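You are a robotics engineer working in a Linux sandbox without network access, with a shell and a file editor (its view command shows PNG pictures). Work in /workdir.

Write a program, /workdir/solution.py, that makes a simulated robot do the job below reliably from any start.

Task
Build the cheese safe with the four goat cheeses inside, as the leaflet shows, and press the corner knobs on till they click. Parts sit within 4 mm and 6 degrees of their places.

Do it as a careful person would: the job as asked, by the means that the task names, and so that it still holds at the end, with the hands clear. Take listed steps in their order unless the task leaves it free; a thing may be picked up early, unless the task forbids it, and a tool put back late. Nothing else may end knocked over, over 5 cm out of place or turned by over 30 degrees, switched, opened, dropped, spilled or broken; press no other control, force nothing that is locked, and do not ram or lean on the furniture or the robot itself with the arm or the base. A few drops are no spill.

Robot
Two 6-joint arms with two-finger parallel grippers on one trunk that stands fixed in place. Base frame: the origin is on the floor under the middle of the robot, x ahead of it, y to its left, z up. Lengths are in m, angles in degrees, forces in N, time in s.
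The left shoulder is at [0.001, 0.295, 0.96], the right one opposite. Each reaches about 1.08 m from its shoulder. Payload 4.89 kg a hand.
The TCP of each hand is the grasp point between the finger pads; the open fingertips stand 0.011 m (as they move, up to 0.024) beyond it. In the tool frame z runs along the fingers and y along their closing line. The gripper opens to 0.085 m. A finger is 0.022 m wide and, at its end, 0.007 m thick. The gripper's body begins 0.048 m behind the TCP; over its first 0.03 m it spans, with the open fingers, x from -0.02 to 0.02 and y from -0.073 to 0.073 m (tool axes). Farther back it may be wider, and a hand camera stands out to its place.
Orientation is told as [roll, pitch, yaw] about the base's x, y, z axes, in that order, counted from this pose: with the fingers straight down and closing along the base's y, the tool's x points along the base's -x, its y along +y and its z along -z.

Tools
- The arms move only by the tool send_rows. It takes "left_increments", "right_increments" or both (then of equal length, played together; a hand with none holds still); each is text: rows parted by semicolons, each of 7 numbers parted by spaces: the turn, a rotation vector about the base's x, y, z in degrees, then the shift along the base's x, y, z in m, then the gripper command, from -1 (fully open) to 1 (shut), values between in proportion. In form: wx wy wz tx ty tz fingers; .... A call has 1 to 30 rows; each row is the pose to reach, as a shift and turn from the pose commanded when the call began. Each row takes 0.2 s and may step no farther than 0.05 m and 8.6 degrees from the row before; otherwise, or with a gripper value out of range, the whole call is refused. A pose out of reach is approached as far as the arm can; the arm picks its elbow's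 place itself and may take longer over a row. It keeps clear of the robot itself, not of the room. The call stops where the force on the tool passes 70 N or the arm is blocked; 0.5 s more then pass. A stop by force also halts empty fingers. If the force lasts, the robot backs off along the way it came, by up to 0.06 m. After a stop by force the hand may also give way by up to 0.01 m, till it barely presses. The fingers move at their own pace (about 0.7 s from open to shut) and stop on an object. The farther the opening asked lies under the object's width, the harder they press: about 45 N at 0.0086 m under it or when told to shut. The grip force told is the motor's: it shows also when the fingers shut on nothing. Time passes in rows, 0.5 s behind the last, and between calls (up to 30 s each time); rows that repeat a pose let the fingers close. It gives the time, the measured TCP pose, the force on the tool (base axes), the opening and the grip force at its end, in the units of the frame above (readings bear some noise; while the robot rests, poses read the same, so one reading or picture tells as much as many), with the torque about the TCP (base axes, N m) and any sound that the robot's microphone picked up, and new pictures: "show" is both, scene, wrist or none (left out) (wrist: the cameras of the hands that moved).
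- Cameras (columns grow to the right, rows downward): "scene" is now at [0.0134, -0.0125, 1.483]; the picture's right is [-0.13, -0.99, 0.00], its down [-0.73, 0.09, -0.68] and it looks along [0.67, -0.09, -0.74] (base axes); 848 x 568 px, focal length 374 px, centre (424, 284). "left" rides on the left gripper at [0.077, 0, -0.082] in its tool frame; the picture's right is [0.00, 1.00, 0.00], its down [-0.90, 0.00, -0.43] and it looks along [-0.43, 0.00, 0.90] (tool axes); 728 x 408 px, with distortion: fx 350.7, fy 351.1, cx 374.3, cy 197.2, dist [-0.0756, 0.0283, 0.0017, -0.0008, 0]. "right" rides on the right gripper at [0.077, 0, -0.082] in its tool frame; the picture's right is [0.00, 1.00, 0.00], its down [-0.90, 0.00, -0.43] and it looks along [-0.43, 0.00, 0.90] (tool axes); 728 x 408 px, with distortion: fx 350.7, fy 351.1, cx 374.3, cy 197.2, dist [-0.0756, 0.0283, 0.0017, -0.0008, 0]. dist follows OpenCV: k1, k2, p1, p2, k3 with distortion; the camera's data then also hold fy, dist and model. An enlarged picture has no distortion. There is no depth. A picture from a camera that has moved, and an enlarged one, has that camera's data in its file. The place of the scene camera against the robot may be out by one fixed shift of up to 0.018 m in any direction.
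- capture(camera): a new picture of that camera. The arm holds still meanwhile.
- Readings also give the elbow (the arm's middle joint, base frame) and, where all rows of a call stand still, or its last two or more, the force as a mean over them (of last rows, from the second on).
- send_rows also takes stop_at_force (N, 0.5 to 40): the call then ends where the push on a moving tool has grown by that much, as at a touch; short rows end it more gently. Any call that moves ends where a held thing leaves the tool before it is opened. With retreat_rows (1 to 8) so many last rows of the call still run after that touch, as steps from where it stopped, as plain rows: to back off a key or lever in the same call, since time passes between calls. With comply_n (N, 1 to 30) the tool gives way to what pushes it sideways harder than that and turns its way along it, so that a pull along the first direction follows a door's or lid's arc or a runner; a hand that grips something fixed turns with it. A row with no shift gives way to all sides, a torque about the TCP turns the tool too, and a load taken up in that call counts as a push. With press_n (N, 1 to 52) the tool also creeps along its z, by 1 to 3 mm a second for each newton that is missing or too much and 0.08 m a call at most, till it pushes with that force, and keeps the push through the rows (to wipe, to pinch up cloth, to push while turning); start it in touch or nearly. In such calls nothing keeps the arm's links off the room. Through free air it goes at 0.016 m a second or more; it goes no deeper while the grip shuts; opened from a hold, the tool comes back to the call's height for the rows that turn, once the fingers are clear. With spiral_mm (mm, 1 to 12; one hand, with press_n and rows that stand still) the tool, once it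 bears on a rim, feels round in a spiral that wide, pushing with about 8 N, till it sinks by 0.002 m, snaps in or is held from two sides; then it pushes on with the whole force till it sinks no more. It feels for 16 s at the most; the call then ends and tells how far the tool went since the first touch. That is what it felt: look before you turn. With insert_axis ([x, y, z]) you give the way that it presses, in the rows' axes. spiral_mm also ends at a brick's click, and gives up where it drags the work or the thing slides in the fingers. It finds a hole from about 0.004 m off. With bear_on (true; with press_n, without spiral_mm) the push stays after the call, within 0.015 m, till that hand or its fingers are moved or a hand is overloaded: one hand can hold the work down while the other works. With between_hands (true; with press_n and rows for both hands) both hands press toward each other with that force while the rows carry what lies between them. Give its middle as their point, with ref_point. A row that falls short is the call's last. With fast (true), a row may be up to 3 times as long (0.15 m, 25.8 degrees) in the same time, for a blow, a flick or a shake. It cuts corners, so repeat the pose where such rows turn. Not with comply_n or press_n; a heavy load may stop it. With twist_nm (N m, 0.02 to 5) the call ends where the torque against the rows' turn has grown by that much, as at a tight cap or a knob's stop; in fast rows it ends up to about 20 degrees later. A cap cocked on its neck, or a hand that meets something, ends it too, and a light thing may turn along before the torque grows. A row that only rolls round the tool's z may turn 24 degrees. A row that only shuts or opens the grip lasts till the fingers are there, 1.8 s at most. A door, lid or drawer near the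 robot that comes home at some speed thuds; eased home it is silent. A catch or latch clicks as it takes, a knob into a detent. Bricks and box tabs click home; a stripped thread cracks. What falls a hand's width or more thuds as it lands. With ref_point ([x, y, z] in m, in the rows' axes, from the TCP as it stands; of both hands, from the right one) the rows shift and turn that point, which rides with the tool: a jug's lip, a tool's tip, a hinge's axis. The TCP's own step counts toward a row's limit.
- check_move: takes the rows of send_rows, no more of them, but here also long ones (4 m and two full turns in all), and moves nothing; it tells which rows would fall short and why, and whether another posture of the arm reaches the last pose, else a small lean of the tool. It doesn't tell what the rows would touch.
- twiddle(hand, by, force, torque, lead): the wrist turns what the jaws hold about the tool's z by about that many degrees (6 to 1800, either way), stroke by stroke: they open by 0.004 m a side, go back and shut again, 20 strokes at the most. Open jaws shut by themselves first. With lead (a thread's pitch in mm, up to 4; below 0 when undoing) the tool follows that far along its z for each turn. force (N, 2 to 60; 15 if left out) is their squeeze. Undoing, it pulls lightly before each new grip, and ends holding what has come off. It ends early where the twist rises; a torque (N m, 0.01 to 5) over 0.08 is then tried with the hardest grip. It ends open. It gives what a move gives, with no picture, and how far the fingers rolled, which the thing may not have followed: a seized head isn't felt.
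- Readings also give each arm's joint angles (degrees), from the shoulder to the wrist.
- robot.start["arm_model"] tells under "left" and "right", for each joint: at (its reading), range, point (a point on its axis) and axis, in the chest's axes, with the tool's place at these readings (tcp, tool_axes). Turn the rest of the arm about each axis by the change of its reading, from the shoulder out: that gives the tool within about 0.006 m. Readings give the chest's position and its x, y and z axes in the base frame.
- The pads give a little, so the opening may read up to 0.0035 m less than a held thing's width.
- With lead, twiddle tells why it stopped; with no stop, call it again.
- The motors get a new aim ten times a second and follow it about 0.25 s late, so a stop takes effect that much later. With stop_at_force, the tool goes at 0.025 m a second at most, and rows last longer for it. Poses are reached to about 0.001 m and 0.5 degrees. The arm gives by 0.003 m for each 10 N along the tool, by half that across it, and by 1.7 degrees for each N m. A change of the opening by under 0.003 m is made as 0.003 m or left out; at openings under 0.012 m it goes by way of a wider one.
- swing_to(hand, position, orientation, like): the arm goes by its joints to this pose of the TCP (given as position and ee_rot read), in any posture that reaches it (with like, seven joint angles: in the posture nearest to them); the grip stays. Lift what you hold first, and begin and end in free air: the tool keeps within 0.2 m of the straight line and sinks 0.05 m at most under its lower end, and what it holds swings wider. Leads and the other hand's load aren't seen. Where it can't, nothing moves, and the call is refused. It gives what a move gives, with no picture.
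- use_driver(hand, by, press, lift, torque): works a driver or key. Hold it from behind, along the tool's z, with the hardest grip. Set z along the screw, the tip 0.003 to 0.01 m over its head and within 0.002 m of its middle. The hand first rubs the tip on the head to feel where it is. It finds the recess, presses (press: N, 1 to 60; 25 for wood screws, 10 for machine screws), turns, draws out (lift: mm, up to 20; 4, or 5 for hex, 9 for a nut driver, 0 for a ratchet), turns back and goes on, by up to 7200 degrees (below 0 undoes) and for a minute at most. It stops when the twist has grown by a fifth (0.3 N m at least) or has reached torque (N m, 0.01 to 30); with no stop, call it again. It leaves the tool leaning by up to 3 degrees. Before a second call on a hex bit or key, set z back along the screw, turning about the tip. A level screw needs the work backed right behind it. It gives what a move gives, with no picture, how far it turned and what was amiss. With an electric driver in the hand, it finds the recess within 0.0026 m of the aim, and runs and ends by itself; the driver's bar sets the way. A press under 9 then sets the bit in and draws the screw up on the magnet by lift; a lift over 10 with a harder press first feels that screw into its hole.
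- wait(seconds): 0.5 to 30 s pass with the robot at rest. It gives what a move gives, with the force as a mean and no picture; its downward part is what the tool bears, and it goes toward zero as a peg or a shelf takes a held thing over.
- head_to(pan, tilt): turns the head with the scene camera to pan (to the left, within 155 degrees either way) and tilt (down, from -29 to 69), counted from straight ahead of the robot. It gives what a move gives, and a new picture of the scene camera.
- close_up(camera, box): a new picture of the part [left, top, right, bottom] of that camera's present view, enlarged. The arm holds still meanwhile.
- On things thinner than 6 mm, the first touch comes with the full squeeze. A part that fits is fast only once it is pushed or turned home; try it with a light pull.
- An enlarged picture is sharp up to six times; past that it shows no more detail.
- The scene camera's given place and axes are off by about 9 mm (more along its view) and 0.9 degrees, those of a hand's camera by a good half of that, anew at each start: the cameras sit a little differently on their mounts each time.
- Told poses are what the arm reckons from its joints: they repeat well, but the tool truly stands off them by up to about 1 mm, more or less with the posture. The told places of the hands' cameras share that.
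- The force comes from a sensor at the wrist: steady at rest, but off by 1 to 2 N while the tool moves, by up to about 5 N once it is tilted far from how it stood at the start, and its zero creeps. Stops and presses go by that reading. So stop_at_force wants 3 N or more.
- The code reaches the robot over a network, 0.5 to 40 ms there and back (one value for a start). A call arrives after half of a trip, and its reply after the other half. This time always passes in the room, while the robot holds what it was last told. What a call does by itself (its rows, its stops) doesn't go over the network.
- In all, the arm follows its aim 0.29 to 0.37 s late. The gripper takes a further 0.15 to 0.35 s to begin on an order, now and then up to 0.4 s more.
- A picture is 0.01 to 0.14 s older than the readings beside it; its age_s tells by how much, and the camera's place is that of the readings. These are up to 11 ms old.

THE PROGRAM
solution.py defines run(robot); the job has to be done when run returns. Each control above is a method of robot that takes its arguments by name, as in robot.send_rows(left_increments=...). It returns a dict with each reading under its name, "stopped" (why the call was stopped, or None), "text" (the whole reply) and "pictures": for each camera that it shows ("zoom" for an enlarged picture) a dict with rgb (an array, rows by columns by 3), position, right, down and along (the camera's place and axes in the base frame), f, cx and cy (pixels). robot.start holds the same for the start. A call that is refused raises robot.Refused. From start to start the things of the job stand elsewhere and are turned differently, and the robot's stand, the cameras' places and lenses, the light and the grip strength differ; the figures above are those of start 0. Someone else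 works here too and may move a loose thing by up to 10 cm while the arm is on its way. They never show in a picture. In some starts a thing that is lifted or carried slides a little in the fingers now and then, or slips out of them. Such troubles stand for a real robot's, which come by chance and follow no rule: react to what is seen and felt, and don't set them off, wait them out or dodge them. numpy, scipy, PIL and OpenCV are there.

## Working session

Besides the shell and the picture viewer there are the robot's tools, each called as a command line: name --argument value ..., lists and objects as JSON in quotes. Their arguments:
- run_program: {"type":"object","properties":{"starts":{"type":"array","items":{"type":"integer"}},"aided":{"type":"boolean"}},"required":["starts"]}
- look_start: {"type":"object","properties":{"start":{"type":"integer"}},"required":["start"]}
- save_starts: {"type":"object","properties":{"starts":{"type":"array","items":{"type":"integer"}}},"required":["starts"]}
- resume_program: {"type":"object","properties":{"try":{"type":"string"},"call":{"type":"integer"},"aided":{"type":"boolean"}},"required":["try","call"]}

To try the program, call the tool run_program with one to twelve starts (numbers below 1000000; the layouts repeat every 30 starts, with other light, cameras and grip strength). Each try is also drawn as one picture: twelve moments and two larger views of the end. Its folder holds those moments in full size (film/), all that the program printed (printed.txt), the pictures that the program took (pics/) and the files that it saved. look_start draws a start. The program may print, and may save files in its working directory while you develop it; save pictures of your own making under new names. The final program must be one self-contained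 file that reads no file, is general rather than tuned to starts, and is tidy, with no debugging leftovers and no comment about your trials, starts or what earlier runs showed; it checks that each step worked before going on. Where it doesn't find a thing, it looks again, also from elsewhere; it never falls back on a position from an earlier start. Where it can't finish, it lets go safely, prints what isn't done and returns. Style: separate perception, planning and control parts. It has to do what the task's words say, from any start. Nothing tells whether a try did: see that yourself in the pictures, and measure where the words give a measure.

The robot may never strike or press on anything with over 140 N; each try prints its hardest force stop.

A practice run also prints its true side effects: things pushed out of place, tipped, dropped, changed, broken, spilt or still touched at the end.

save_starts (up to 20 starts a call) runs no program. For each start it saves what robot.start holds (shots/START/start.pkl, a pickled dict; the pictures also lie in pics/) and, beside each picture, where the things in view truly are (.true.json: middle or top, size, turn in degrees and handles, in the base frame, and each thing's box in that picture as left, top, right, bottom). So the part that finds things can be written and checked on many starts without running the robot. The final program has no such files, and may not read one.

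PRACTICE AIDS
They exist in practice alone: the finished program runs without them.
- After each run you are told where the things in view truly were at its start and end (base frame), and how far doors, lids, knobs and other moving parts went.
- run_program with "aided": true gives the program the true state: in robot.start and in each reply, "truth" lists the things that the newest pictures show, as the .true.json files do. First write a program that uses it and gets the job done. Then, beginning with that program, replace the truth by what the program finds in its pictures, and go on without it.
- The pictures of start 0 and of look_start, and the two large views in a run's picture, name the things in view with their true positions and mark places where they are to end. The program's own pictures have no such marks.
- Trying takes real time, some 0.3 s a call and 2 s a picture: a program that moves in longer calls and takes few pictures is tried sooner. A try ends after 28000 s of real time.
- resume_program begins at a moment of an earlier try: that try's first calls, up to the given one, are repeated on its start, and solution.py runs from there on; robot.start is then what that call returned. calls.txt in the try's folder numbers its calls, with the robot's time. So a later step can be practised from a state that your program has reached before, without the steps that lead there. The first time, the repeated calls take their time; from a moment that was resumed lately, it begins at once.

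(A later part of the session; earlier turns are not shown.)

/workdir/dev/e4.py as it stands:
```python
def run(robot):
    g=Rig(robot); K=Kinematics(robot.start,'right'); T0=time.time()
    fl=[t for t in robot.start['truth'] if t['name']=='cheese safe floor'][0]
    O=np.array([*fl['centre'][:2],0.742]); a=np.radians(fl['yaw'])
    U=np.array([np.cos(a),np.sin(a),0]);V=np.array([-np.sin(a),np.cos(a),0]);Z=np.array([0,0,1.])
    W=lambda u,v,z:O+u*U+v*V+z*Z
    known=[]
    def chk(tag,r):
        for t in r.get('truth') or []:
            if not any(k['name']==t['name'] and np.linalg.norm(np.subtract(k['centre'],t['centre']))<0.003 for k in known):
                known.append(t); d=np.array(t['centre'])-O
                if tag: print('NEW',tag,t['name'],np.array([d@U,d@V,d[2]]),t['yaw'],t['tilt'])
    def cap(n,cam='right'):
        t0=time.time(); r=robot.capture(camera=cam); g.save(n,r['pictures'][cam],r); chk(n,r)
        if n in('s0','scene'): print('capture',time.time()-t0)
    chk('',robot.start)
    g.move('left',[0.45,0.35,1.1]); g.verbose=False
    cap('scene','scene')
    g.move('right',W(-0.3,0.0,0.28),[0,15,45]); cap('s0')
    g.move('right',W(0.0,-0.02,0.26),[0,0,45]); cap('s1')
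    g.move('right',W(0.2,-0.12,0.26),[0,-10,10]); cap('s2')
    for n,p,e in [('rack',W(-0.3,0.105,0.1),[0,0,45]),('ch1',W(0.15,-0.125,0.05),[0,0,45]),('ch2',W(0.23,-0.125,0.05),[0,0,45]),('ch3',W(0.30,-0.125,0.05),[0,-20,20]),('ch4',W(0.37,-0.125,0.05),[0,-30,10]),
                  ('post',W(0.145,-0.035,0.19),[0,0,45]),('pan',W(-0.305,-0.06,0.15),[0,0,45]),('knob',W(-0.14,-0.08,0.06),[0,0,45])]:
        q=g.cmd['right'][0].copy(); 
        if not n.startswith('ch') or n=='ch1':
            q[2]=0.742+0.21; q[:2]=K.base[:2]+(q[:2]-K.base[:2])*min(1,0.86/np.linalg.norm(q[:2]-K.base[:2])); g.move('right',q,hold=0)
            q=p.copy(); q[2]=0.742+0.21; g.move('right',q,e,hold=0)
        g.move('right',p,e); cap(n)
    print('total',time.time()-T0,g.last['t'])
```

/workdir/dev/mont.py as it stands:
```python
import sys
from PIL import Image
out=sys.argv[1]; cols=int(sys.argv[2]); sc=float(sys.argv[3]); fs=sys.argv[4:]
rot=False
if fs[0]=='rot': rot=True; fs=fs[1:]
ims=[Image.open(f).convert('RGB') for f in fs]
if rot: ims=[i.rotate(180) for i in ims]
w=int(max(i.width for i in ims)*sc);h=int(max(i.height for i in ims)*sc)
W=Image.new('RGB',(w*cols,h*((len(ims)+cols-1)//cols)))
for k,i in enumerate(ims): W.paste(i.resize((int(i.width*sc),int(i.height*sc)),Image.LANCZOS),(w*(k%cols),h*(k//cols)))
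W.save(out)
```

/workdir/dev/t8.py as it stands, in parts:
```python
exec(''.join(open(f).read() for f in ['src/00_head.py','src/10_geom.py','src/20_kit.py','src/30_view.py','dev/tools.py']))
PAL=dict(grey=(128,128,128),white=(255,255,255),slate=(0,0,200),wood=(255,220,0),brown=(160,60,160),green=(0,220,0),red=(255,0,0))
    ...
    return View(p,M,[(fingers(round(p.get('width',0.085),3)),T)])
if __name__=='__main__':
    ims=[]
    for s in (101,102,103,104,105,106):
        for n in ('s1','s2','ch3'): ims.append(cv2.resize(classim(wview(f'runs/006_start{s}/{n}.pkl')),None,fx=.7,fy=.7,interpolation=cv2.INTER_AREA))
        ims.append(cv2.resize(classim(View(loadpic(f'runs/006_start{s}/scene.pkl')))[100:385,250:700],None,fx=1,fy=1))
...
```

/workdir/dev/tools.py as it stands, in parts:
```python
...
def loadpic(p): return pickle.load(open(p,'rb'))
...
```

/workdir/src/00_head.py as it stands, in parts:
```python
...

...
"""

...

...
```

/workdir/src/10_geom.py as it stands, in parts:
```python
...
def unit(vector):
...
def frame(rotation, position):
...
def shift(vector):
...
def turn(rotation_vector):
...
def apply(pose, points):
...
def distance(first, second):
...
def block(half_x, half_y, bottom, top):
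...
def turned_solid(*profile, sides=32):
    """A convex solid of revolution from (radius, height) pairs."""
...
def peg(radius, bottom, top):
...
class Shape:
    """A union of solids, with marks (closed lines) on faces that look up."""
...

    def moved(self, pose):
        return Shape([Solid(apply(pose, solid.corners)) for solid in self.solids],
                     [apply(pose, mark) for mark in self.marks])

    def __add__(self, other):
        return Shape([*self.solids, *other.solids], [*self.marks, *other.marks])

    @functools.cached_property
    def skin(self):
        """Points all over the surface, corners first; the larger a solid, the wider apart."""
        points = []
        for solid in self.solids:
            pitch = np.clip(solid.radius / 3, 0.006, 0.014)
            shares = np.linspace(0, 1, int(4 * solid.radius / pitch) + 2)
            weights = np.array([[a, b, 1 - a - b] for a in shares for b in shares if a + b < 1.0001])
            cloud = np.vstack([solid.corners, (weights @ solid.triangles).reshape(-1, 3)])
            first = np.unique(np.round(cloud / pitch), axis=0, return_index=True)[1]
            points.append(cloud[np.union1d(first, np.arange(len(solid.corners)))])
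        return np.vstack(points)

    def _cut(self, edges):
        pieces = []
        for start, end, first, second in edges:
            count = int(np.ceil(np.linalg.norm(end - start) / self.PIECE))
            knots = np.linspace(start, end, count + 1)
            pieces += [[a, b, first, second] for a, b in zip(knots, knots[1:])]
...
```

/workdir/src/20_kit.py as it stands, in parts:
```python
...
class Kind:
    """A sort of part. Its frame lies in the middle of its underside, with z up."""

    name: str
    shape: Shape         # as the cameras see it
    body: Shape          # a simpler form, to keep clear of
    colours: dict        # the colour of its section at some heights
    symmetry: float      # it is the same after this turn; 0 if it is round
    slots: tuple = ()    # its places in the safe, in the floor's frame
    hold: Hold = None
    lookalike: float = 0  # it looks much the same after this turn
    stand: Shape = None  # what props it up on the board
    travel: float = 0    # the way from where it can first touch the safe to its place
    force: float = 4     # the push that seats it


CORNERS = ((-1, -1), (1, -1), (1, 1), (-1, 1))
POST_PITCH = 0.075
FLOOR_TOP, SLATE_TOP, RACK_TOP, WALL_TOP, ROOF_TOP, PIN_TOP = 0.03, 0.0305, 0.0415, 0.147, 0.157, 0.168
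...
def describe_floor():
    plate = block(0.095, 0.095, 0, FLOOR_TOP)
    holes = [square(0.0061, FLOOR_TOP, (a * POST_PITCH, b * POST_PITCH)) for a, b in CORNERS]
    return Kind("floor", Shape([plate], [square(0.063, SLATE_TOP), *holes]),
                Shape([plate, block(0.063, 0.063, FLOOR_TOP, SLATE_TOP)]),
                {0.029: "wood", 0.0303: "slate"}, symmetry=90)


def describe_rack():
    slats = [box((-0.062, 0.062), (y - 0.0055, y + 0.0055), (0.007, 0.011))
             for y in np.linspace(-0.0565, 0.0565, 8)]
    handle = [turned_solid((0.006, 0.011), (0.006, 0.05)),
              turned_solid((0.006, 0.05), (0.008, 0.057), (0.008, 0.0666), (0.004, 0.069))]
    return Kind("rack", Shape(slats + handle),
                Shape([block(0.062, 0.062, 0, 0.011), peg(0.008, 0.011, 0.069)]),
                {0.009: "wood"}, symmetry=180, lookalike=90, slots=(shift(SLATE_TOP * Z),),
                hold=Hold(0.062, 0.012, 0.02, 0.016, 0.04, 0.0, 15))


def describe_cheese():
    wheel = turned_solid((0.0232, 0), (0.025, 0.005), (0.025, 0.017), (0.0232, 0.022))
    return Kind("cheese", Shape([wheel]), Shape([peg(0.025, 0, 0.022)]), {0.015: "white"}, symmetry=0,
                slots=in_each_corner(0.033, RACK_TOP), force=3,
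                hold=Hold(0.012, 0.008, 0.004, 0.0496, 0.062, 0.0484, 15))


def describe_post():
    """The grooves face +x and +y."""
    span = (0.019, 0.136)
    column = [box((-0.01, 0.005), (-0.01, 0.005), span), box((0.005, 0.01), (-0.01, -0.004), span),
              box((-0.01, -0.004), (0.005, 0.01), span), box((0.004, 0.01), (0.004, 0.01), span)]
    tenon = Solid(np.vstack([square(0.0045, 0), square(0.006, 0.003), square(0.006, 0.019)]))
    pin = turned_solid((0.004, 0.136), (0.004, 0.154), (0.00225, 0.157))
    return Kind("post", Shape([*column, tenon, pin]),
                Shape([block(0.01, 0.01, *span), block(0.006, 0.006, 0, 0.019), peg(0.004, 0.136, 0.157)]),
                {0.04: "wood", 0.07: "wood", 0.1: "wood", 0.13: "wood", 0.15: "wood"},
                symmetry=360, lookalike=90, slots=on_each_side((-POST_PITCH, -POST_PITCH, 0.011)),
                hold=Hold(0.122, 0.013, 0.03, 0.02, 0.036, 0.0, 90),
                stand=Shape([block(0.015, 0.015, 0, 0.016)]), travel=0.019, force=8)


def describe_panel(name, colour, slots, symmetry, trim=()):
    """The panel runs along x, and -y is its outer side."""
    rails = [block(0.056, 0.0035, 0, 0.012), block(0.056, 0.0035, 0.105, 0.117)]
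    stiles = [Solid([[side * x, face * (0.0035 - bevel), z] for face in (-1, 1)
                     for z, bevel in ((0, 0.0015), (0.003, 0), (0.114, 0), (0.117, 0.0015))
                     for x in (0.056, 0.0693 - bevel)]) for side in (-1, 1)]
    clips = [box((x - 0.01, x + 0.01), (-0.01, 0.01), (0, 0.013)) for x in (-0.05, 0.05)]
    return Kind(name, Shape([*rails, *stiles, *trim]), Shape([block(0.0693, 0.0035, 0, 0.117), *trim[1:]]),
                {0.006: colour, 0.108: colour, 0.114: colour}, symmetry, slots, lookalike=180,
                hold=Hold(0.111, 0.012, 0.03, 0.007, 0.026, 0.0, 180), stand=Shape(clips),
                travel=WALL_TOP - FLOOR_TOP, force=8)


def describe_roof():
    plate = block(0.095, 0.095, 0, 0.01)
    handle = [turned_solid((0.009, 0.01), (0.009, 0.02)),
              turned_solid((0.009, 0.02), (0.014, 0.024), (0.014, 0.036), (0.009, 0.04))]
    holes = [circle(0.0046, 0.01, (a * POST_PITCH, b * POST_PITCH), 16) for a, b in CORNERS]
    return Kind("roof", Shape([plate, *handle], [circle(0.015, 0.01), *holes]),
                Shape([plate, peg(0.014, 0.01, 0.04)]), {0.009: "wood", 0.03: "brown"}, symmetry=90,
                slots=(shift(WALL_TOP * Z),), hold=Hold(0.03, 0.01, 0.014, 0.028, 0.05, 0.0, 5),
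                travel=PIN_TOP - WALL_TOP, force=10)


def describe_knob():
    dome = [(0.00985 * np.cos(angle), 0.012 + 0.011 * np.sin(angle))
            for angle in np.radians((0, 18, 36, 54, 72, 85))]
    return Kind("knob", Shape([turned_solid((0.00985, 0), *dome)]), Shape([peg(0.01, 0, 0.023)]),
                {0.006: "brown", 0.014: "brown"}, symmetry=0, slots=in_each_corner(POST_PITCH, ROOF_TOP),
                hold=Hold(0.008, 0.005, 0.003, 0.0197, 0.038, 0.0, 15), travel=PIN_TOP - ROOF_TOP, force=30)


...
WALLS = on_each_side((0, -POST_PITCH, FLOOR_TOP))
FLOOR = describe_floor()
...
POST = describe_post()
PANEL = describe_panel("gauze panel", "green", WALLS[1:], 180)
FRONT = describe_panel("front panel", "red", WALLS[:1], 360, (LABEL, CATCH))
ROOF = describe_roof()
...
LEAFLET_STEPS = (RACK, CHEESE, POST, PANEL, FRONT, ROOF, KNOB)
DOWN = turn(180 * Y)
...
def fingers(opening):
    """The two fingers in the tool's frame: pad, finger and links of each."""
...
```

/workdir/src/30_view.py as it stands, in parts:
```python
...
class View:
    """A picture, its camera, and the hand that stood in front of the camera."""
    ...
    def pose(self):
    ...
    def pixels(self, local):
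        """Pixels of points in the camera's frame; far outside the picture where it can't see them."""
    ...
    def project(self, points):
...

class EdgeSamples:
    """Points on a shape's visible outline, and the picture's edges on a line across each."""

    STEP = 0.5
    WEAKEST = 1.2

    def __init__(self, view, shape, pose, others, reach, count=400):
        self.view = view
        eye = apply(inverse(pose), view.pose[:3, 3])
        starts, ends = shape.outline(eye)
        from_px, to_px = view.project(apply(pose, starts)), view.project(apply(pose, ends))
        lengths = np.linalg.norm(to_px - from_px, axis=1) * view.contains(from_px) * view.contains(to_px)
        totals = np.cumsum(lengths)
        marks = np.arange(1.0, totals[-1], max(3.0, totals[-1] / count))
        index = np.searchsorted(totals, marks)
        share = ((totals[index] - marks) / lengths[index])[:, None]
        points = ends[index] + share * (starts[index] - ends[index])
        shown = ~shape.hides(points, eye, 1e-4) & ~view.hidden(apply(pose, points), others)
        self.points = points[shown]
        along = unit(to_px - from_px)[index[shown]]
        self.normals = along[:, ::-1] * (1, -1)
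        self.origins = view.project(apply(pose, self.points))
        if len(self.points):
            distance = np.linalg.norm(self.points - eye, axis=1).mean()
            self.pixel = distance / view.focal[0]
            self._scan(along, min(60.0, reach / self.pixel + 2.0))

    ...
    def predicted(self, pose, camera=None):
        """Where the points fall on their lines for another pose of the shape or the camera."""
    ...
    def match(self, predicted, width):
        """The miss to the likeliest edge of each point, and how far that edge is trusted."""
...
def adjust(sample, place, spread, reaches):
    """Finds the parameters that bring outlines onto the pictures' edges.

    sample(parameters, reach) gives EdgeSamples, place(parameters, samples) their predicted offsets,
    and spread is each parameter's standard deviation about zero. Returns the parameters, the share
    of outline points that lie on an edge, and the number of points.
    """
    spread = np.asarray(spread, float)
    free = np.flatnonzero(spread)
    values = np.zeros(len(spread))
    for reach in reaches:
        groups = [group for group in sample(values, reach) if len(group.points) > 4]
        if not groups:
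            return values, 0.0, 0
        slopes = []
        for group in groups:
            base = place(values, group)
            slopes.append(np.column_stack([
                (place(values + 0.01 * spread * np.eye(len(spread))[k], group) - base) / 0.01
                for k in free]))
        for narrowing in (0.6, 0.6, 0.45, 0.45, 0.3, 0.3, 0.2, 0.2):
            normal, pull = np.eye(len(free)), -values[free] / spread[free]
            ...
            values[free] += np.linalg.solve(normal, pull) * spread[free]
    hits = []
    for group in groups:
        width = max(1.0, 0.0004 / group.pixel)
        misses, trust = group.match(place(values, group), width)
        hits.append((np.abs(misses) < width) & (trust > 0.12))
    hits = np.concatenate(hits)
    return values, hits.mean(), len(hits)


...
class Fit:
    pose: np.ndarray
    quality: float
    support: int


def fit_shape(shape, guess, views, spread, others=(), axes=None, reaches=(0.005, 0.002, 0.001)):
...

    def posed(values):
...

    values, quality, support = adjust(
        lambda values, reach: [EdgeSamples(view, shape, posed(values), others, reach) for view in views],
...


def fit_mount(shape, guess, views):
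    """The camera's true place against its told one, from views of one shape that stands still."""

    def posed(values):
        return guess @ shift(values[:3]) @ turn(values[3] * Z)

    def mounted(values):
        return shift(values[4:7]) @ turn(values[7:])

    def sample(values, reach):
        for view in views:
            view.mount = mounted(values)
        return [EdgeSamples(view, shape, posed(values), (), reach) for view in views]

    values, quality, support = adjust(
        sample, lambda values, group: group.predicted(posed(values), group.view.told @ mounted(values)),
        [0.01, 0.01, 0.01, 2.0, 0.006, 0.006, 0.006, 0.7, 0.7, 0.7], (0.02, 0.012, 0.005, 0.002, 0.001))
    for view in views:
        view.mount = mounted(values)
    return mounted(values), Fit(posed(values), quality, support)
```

View /workdir/view/m1.png

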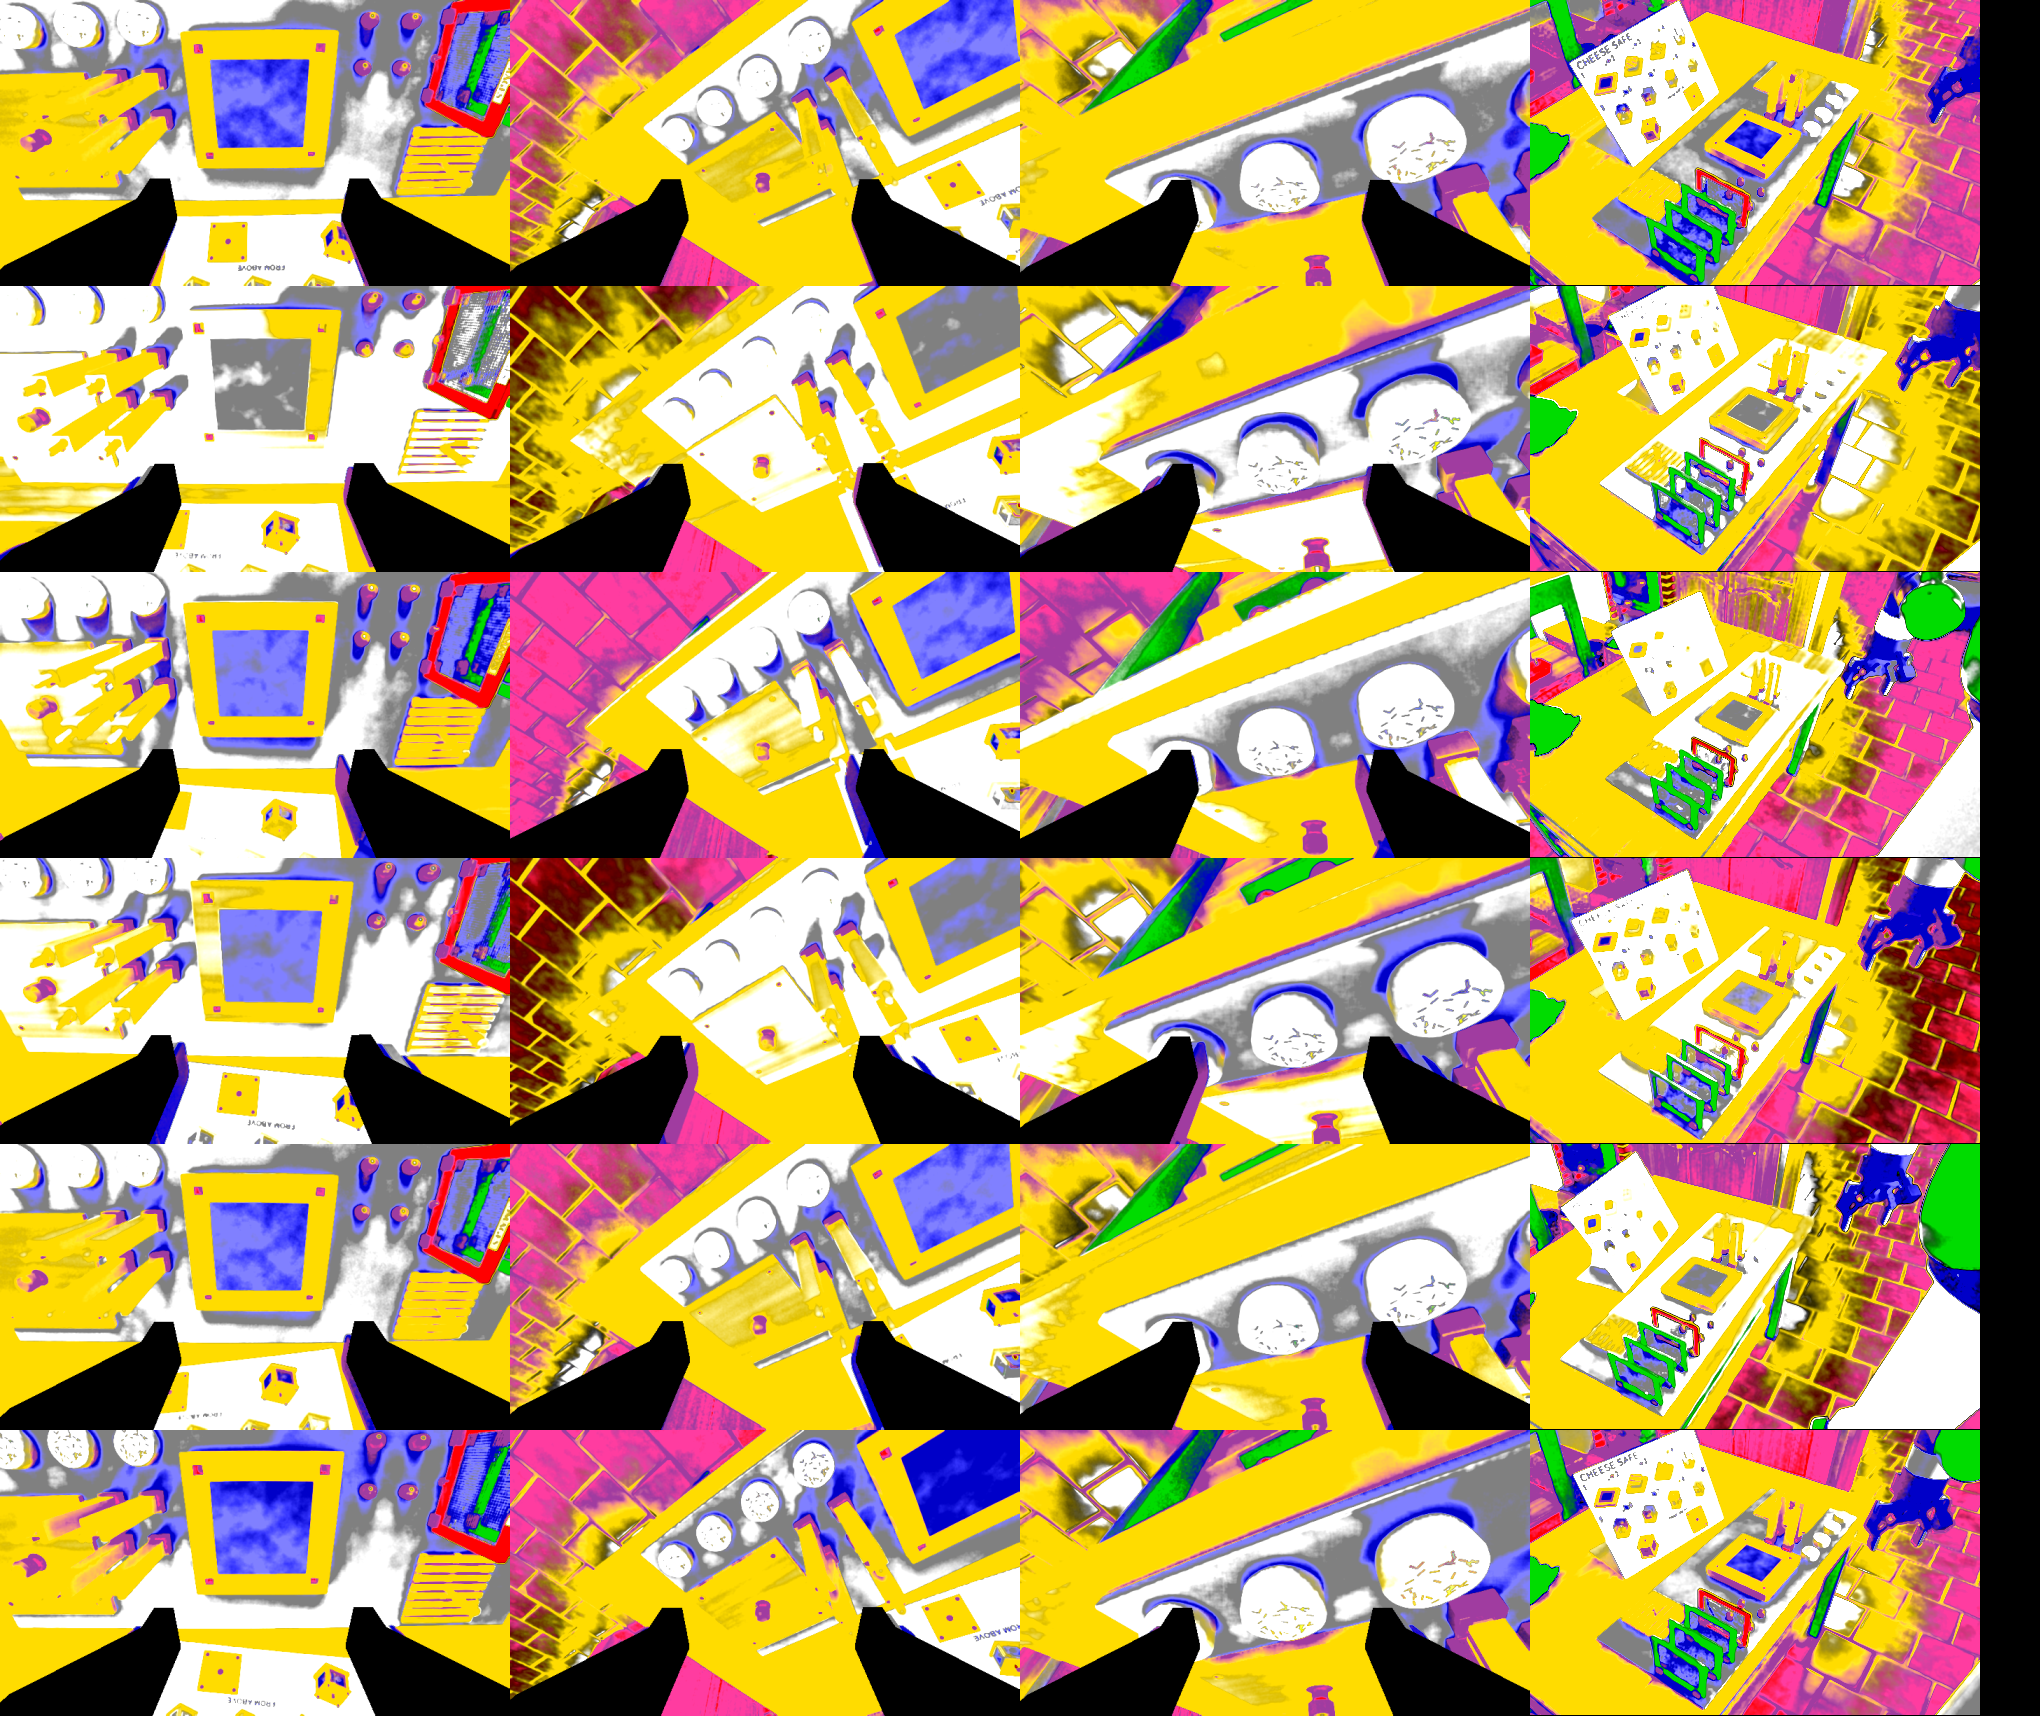

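```bash
cd /workdir; python - <<'E'
s=open('/workdir/src/30_view.py').read()
a=s.index('    @functools.cached_property\n    def colours')
b=s.index('class EdgeSamples')
s=s[:a]+'''    @functools.cached_property
    def tones(self):
        """Lightness, warmth and greenness. Their differences don't depend on exposure or colour cast."""
        red, green, blue = np.moveaxis(np.log(cv2.GaussianBlur(self.rgb, (0, 0), 0.8) + 12), -1, 0)
        return np.dstack([(red + green + blue) / 3, red - blue, green - red])

    def sample(self, image, points):
        return cv2.remap(image, self.project(points).astype(np.float32), None, cv2.INTER_LINEAR)


'''+s[b:]
s=s.replace('''        self.points = points[shown]
''','''        self.points = points[shown]
        self.spacing = spacing
''').replace('''        marks = np.arange(1.0, totals[-1], max(3.0, totals[-1] / count))
''','''        spacing = max(3.0, totals[-1] / count)
        marks = np.arange(1.0, totals[-1], spacing)
''')
s=s.replace('''    of outline points that lie on an edge, and the number of points.
''','''    of the outline that lies on an edge, and the outline's length in pixels.
''')
s=s.replace('''    hits = []
    for group in groups:
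        width = max(1.0, 0.0004 / group.pixel)
        misses, trust = group.match(place(values, group), width)
        hits.append((np.abs(misses) < width) & (trust > 0.12))
    hits = np.concatenate(hits)
    return values, hits.mean(), len(hits)
''','''    matched = length = 0.0
    for group in groups:
        width = max(1.0, 0.0004 / group.pixel)
        misses, trust = group.match(place(values, group), width)
        matched += group.spacing * np.sum((np.abs(misses) < width) & (trust > 0.12))
        length += group.spacing * len(misses)
    return values, matched / length, length
''').replace("return values, 0.0, 0\n","return values, 0.0, 0.0\n")
s=s.replace('''    quality: float
    support: int
''','''    quality: float  # the share of the outline that lies on edges of the pictures
    length: float   # the outline's visible length in pixels

    @property
    def evidence(self):
        return self.length * (self.quality - 0.55)
''').replace('quality, support','quality, length')
a=s.index('def fit_mount')
s=s[:a]+'''def fit_mount(shape, guess, views):
    """The camera's true place against its told one, from views of one shape that stands still."""

    def posed(values):
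        return guess @ shift(values[:3]) @ turn(values[3:6])

    def mounted(values):
        return shift(values[6:9]) @ turn(values[9:])

    def sample(values, reach):
        for view in views:
            view.mount = mounted(values)
        return [EdgeSamples(view, shape, posed(values), (), reach) for view in views]

    values, quality, length = adjust(
        sample, lambda values, group: group.predicted(posed(values), group.view.told @ mounted(values)),
        (0.01, 0.01, 0.01, 0.2, 0.2, 2.0, 0.006, 0.006, 0.006, 0.7, 0.7, 0.7),
        (0.02, 0.012, 0.005, 0.002, 0.001))
    for view in views:
        view.mount = mounted(values)
    return mounted(values), Fit(posed(values), quality, length)


'''
open('/workdir/src/30_view.py','w').write(s)
s=open('/workdir/src/20_kit.py').read()
s=s.replace('''    colours: dict        # the colour of its section at some heights
''','''    contrasts: tuple     # (upright solid, height, tone): how a section stands out from around it
''')
s=s.replace('''CORNERS = ((-1''','''LIGHTER, DARKER = (0.15, 0, 0), (-0.5, 0.25, 0)
WARMER, COOLER = (0, 0.2, 0), (0, -0.2, 0)
GREENER, REDDER = (0, 0, 0.15), (0, 0, -0.5)

CORNERS = ((-1''')
s=s.replace('''    plate = block(0.095, 0.095, 0, FLOOR_TOP)
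''','''    plate, slate = block(0.095, 0.095, 0, FLOOR_TOP), block(0.063, 0.063, FLOOR_TOP, SLATE_TOP)
''').replace('''*holes]),
                Shape([plate, block(0.063, 0.063, FLOOR_TOP, SLATE_TOP)]),
                {0.029: "wood", 0.0303: "slate"}, symmetry=90)''','''*holes]), Shape([plate]),
                ((plate, FLOOR_TOP, WARMER), (slate, SLATE_TOP, COOLER)), symmetry=90)''')
s=s.replace('''    return Kind("rack", Shape(slats + handle),
                Shape([block(0.062, 0.062, 0, 0.011), peg(0.008, 0.011, 0.069)]),
                {0.009: "wood"}, symmetry''','''    grate = block(0.062, 0.062, 0, 0.011)
    return Kind("rack", Shape(slats + handle), Shape([grate, peg(0.008, 0.011, 0.069)]),
                ((grate, 0.011, WARMER),), symmetry''')
s=s.replace('''Shape([peg(0.025, 0, 0.022)]), {0.015: "white"}, symmetry=0,
                slots''','''Shape([peg(0.025, 0, 0.022)]), ((wheel, 0.018, LIGHTER),),
                symmetry=0, slots''')
s=s.replace('''    return Kind("post", Shape([*column, tenon, pin]),
                Shape([block(0.01, 0.01, *span), block(0.006, 0.006, 0, 0.019), peg(0.004, 0.136, 0.157)]),
                {0.04: "wood", 0.07: "wood", 0.1: "wood", 0.13: "wood", 0.15: "wood"},
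''','''    shaft, socket = block(0.01, 0.01, *span), block(0.015, 0.015, 0, 0.016)
    return Kind("post", Shape([*column, tenon, pin]), Shape([shaft, tenon, peg(0.004, 0.136, 0.157)]),
                ((socket, 0.012, DARKER), *((shaft, height, WARMER) for height in (0.04, 0.085, 0.13))),
''').replace("stand=Shape([block(0.015, 0.015, 0, 0.016)])","stand=Shape([socket])")
s=s.replace("def describe_panel(name, colour,","def describe_panel(name, tone,")
s=s.replace('''    return Kind(name, Shape([*rails, *stiles, *trim]), Shape([block(0.0693, 0.0035, 0, 0.117), *trim[1:]]),
                {0.006: colour, 0.108: colour, 0.114: colour}, symmetry''','''    sheet = block(0.0693, 0.0035, 0, 0.117)
    return Kind(name, Shape([*rails, *stiles, *trim]), Shape([sheet, *trim]),
                ((sheet, 0.007, tone), (sheet, 0.112, tone)), symmetry''')
s=s.replace('''                Shape([plate, peg(0.014, 0.01, 0.04)]), {0.009: "wood", 0.03: "brown"}, symmetry=90,
''','''                Shape([plate, peg(0.014, 0.01, 0.04)]),
                ((plate, 0.01, WARMER), (handle[1], 0.032, DARKER)), symmetry=90,
''')
s=s.replace('''    return Kind("knob", Shape([turned_solid((0.00985, 0), *dome)]), Shape([peg(0.01, 0, 0.023)]),
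                {0.006: "brown", 0.014: "brown"}, symmetry=0, slots''','''    cap = turned_solid((0.00985, 0), *dome)
    return Kind("knob", Shape([cap]), Shape([peg(0.01, 0, 0.023)]), ((cap, 0.011, DARKER),),
                symmetry=0, slots''')
s=s.replace('"green", WALLS','GREENER, WALLS').replace('"red", WALLS','REDDER, WALLS')
open('/workdir/src/20_kit.py','w').write(s)
E
cat > src/35_find.py <<'E'
@dataclass
class Area:
    """A level rectangle to search in: its frame, its ranges along that frame's x and y, and a grid."""

    pose: np.ndarray
    xs: tuple
    ys: tuple
    pitch: float = 0.003

    def grid(self, height=0.0, rim=0):
        """The grid's points in the base frame, with rim more of them on each side."""
        xs, ys = (low + self.pitch * np.arange(-rim, round((high - low) / self.pitch) + 1 + rim)
                  for low, high in (self.xs, self.ys))
        x, y = np.meshgrid(xs, ys)
        return apply(self.pose, np.dstack([x, y, np.full_like(x, height)]))


def rim_points(solid, count=20):
    """Points round the solid as seen from above, and the outward direction at each."""
    flat = np.unique(solid.corners[:, :2].round(6), axis=0)
    ring = flat[ConvexHull(flat).vertices]
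    sides = np.roll(ring, -1, axis=0) - ring
    ends = np.cumsum(np.linalg.norm(sides, axis=1))
    marks = (np.arange(count) + 0.5) * ends[-1] / count
    index = np.searchsorted(ends, marks)
    along = unit(sides[index])
    return ring[index] + sides[index] - (ends[index] - marks)[:, None] * along, along[:, ::-1] * (1, -1)


def spot(kind, views, area, count):
    """Rough poses of the places in the area that stand out the way this kind of part does."""
    size = np.abs(kind.body.corners[:, :2]).max()
    period = min(kind.lookalike or kind.symmetry, 180) if size > 0.03 else 1
    if kind.lookalike == 90 and size <= 0.03:
        period = 90
    yaws = np.arange(0, period, 6 if size > 0.03 else 30)
    rim = int((1.5 * size + 0.03) / area.pitch)
    cells = area.grid()
    rows, columns = cells.shape[:2]
    scores = np.zeros((len(yaws), rows, columns), np.float32)
    for solid, height, tone in kind.contrasts:
        points, outward = rim_points(solid)
        inner, outer = points - 0.8 * area.pitch * outward, points + 2 * area.pitch * outward
        total, weight = np.zeros_like(scores), np.full_like(scores, 0.25 * len(points))
        grid = area.grid(height, rim)
        for view in views:
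            seen = view.sample(view.uncovered, grid)
            if not seen.any():
                continue
            layer = view.sample(view.tones, grid) @ np.float32(np.divide(tone, np.dot(tone, tone)))
            for index, yaw in enumerate(yaws):
                offsets = np.round(np.stack([inner, outer], axis=1) @ turn(yaw * Z)[:2, :2].T / area.pitch)
                for pair in offsets.astype(int) + rim:
                    inside, outside = (np.s_[y:y + rows, x:x + columns] for x, y in pair)
                    valid = seen[inside] * seen[outside]
                    total[index] += valid * np.clip(layer[inside] - layer[outside], -0.5, 1)
                    weight[index] += valid
        scores += total / weight / len(kind.contrasts)
    best = scores.max(axis=0)
    peaks = np.argwhere((best == ndimage.maximum_filter(best, 7)) & (best > 0.15))
    peaks = sorted(map(tuple, peaks), key=lambda peak: -best[peak])[:count]
    return [(best[peak], frame(area.pose[:3, :3], cells[peak]) @ turn(yaws[scores[:, peak[0], peak[1]].argmax()] * Z))
            for peak in peaks]


E
cat > dev/t9.py <<'E'
exec(''.join(open(f).read() for f in ['src/00_head.py','src/10_geom.py','src/20_kit.py','src/30_view.py','src/35_find.py','dev/tools.py']))
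import json
def wview(p,M=np.eye(4)):
    p=loadpic(p)
    T=p['tool'] if 'tool' in p else frame(Rotation.from_euler('xyz',p['rot'],degrees=True).as_matrix(),p['tcp'])@DOWN
    return View(p,M,[(fingers(round(p.get('width',0.085),3)),T)])
NAMES={'rack':'drying rack','cheese':'goat cheese','post':'grooved post','gauze panel':'gauze panel','front panel':'front panel','roof':'safe roof','knob':'corner knob','floor':'cheese safe floor'}
def truths(s):
    out=[]
    for n in('s0','s1','s2','knob'):
        for t in loadpic(f'runs/006_start{s}/{n}.pkl')['truth']:
            if not any(t['name']==k['name'] and np.linalg.norm(np.subtract(t['centre'],k['centre']))<0.004 for k in out): out.append(t)
    return out
def tpose(t): return shift([*t['centre'][:2],0.742])@turn(t['yaw']*Z)
def setup(s):
    tr=truths(s); F=tpose([t for t in tr if 'floor' in t['name']][0])
    vs=[wview(f'runs/006_start{s}/{n}.pkl') for n in('s0','s1','s2')]
    def posed(v): return F@shift(v[:3])@turn(v[3:6])
    def mounted(v): return shift(v[6:9])@turn(v[9:])
    def sample(v,r):
        for w in vs: w.mount=mounted(v)
        return [EdgeSamples(w,FLOOR.shape,posed(v),(),r) for w in vs]
    v,q,l=adjust(sample,lambda v,g:g.predicted(posed(v),g.view.told@mounted(v)),(.0007,.0007,.0005,.2,.2,.3,.006,.006,.006,.7,.7,.7),(0.02,0.012,0.005,0.002,0.001))
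    for w in vs: w.mount=mounted(v)
    return tr,F,vs,mounted(v),q
if __name__=='__main__':
  for s in range(101,107):
    tr,F,vs,M,q=setup(s); print(s,'mount',M[:3,3]*1000,q)
    for kind in LEAFLET_STEPS:
        t0=time.time(); c=spot(kind,vs,Area(F,(-.47,.47),(-.17,.2)),12)
        T=[tpose(t) for t in tr if t['name']==NAMES[kind.name]]
        print('  %-12s %.1fs'%(kind.name,time.time()-t0),' '.join(('[%.2f %.0f]'%(sc,1000*min(distance(p,t) for t in T)) if min(distance(p,t) for t in T)<0.012 else '%.2f'%sc) for sc,p in c))
E
python dev/t9.py
```

```text
101 mount [-0.6996 -2.274  -5.5056] 0.9393977983453942
  rack         0.1s [0.80 2] 0.56 0.55 0.55 0.54 0.52 0.49 0.47 0.46 0.46 0.44 0.44
  cheese       0.0s [0.88 2] [0.88 1] [0.85 3] [0.80 2] 0.59 0.54 0.53 0.53 0.51 0.51 0.50 0.49
  post         0.1s [0.39 2] [0.38 3] 0.37 0.35 0.35 [0.33 1] 0.32 0.31 0.31 0.31 0.30 [0.30 3]
  gauze panel  0.2s [0.75 3] [0.72 5] [0.70 7] 0.68 0.67 0.65 0.65 0.65 0.65 0.64 0.63 0.60
  front panel  0.2s [0.68 7] 0.31 0.30 0.29 0.29 0.28 0.27 0.26 0.26 0.25 0.25 0.24
  roof         0.1s [0.56 1] 0.44 0.39 0.38 0.38 0.37 0.35 0.31 0.31 0.30 0.30 0.30
  knob         0.0s 0.86 [0.85 4] 0.84 0.82 0.76 0.70 0.70 0.68 0.67 0.63 0.62 0.59
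102 mount [ 2.188   1.7864 -1.3568] 0.9377009161119259
  rack         0.1s 0.49 0.47 0.47 0.47 [0.46 4] 0.46 0.45 0.44 0.43 0.43 0.42 0.42
  cheese       0.0s [0.78 2] [0.77 4] [0.76 0] [0.76 3] 0.65 0.64 0.60 0.58 0.57 0.57 0.56 0.56
  post         0.1s [0.46 2] [0.41 3] [0.39 1] 0.38 [0.37 2] 0.36 0.34 0.31 0.30 0.27 0.27 0.27
  gauze panel  0.2s [0.74 3] 0.73 0.73 [0.73 1] [0.72 4] 0.68 0.65 0.64 0.63 0.46 0.44 0.43
  front panel  0.2s [0.64 6] 0.62 0.62 0.61 0.52 0.46 0.38 0.30 0.30 0.30 0.30 0.30
  roof         0.1s [0.42 1] 0.41 0.41 0.40 0.38 0.34 0.34 0.32 0.30 0.29 0.29 0.29
  knob         0.0s 0.88 0.88 [0.86 2] 0.83 0.80 0.78 0.77 0.77 0.76 0.71 0.70 0.63
103 mount [  3.9759  -0.8737 -13.8662] 0.9230797424480397
  rack         0.1s [0.80 2] 0.59 0.58 0.51 0.51 0.48 0.46 0.45 0.45 0.44 0.43 0.43
  cheese       0.0s [0.88 1] [0.86 3] [0.85 2] [0.74 2] 0.59 0.57 0.56 0.54 0.53 0.53 0.53 0.52
  post         0.1s [0.38 9] 0.36 0.36 [0.33 10] 0.32 0.31 0.29 0.29 0.29 0.28 0.28 0.28
  gauze panel  0.2s [0.73 0] [0.72 6] 0.70 0.69 [0.65 0] 0.61 0.60 0.58 0.57 0.56 0.53 0.53
  front panel  0.2s [0.70 7] 0.66 0.33 0.32 0.31 0.28 0.27 0.27 0.27 0.26 0.25 0.24
  roof         0.1s [0.52 1] 0.45 0.41 0.39 0.38 0.36 0.34 0.34 0.33 0.33 0.33 0.32
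  knob         0.0s 0.78 [0.78 5] 0.73 0.72 0.71 0.69 0.68 0.66 0.64 0.63 0.60 0.60
104 mount [-7.0991  0.9494  3.5145] 0.9214355208290953
  rack         0.1s 0.56 [0.54 2] 0.48 0.47 0.47 0.47 0.46 0.45 0.45 0.45 0.44 0.44
  cheese       0.0s [0.86 1] [0.84 3] [0.83 3] [0.79 2] 0.56 0.53 0.53 0.52 0.52 0.52 0.51 0.51
  post         0.1s [0.38 2] 0.38 0.36 [0.36 3] [0.35 5] 0.33 [0.31 4] 0.31 0.30 0.29 0.29 0.29
  gauze panel  0.2s [0.72 7] [0.71 1] 0.68 0.65 [0.62 2] 0.53 0.53 0.52 0.51 0.51 0.51 0.49
  front panel  0.2s [0.65 6] 0.64 0.29 0.27 0.26 0.26 0.25 0.25 0.25 0.25 0.24 0.24
  roof         0.1s [0.50 4] 0.41 0.39 0.36 0.36 0.35 0.35 0.35 0.34 0.34 0.34 0.33
  knob         0.0s 0.86 0.83 [0.83 4] 0.83 0.80 0.76 0.73 0.73 0.72 0.68 0.63 0.62
105 mount [ 0.1053 -3.4656 -6.803 ] 0.8915113246507432
  rack         0.1s [0.75 2] 0.50 0.49 0.48 0.47 0.45 0.44 0.44 0.40 0.39 0.39 0.38
  cheese       0.0s [0.88 1] [0.88 2] [0.86 1] [0.77 2] 0.61 0.55 0.54 0.53 0.52 0.51 0.50 0.50
  post         0.1s [0.39 1] 0.37 0.37 [0.35 3] [0.33 2] 0.32 [0.30 0] 0.30 0.29 0.28 0.28 0.27
  gauze panel  0.2s [0.73 3] [0.72 4] [0.68 0] 0.67 0.67 0.67 0.66 0.65 0.64 0.64 0.63 0.63
  front panel  0.2s [0.69 6] 0.67 0.65 0.61 0.30 0.29 0.29 0.29 0.28 0.28 0.28 0.28
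  roof         0.1s [0.56 0] 0.43 0.37 0.36 0.35 0.31 0.30 0.29 0.29 0.29 0.28 0.27
  knob         0.0s 0.83 0.83 0.80 [0.79 2] 0.77 0.71 0.69 0.66 0.60 0.56 0.56 0.55
106 mount [-0.9389  0.5893  6.2809] 0.9146520305785663
  rack         0.1s [0.81 2] 0.61 0.55 0.54 0.52 0.50 0.50 0.50 0.49 0.46 0.46 0.45
  cheese       0.0s [0.86 3] [0.85 1] [0.85 4] [0.84 0] [0.80 2] [0.80 4] 0.63 0.53 0.52 0.52 0.51 0.51
  post         0.1s [0.42 1] 0.38 [0.38 2] 0.37 [0.34 2] [0.34 3] 0.32 0.31 0.31 0.29 0.29 0.29
  gauze panel  0.2s 0.75 [0.74 7] [0.74 8] [0.74 2] [0.74 5] 0.71 [0.70 7] 0.69 0.69 0.68 0.67 0.66
  front panel  0.2s [0.71 6] 0.69 0.68 0.64 0.60 0.55 0.30 0.30 0.30 0.29 0.29 0.29
  roof         0.1s [0.57 0] 0.49 0.41 0.40 0.38 0.38 0.37 0.35 0.35 0.34 0.33 0.33
  knob         0.0s 0.87 [0.86 4] 0.86 0.84 0.79 0.78 0.70 0.69 0.68 0.65 0.64 0.60
```

```bash
cd /workdir; python dev/mont.py view/m1.png 3 0.85 runs/006_start102/s{0,1,2}.png runs/006_start104/s{0,1,2}.png runs/006_start106/s{0,1,2}.png
```

```text
(no output)
```

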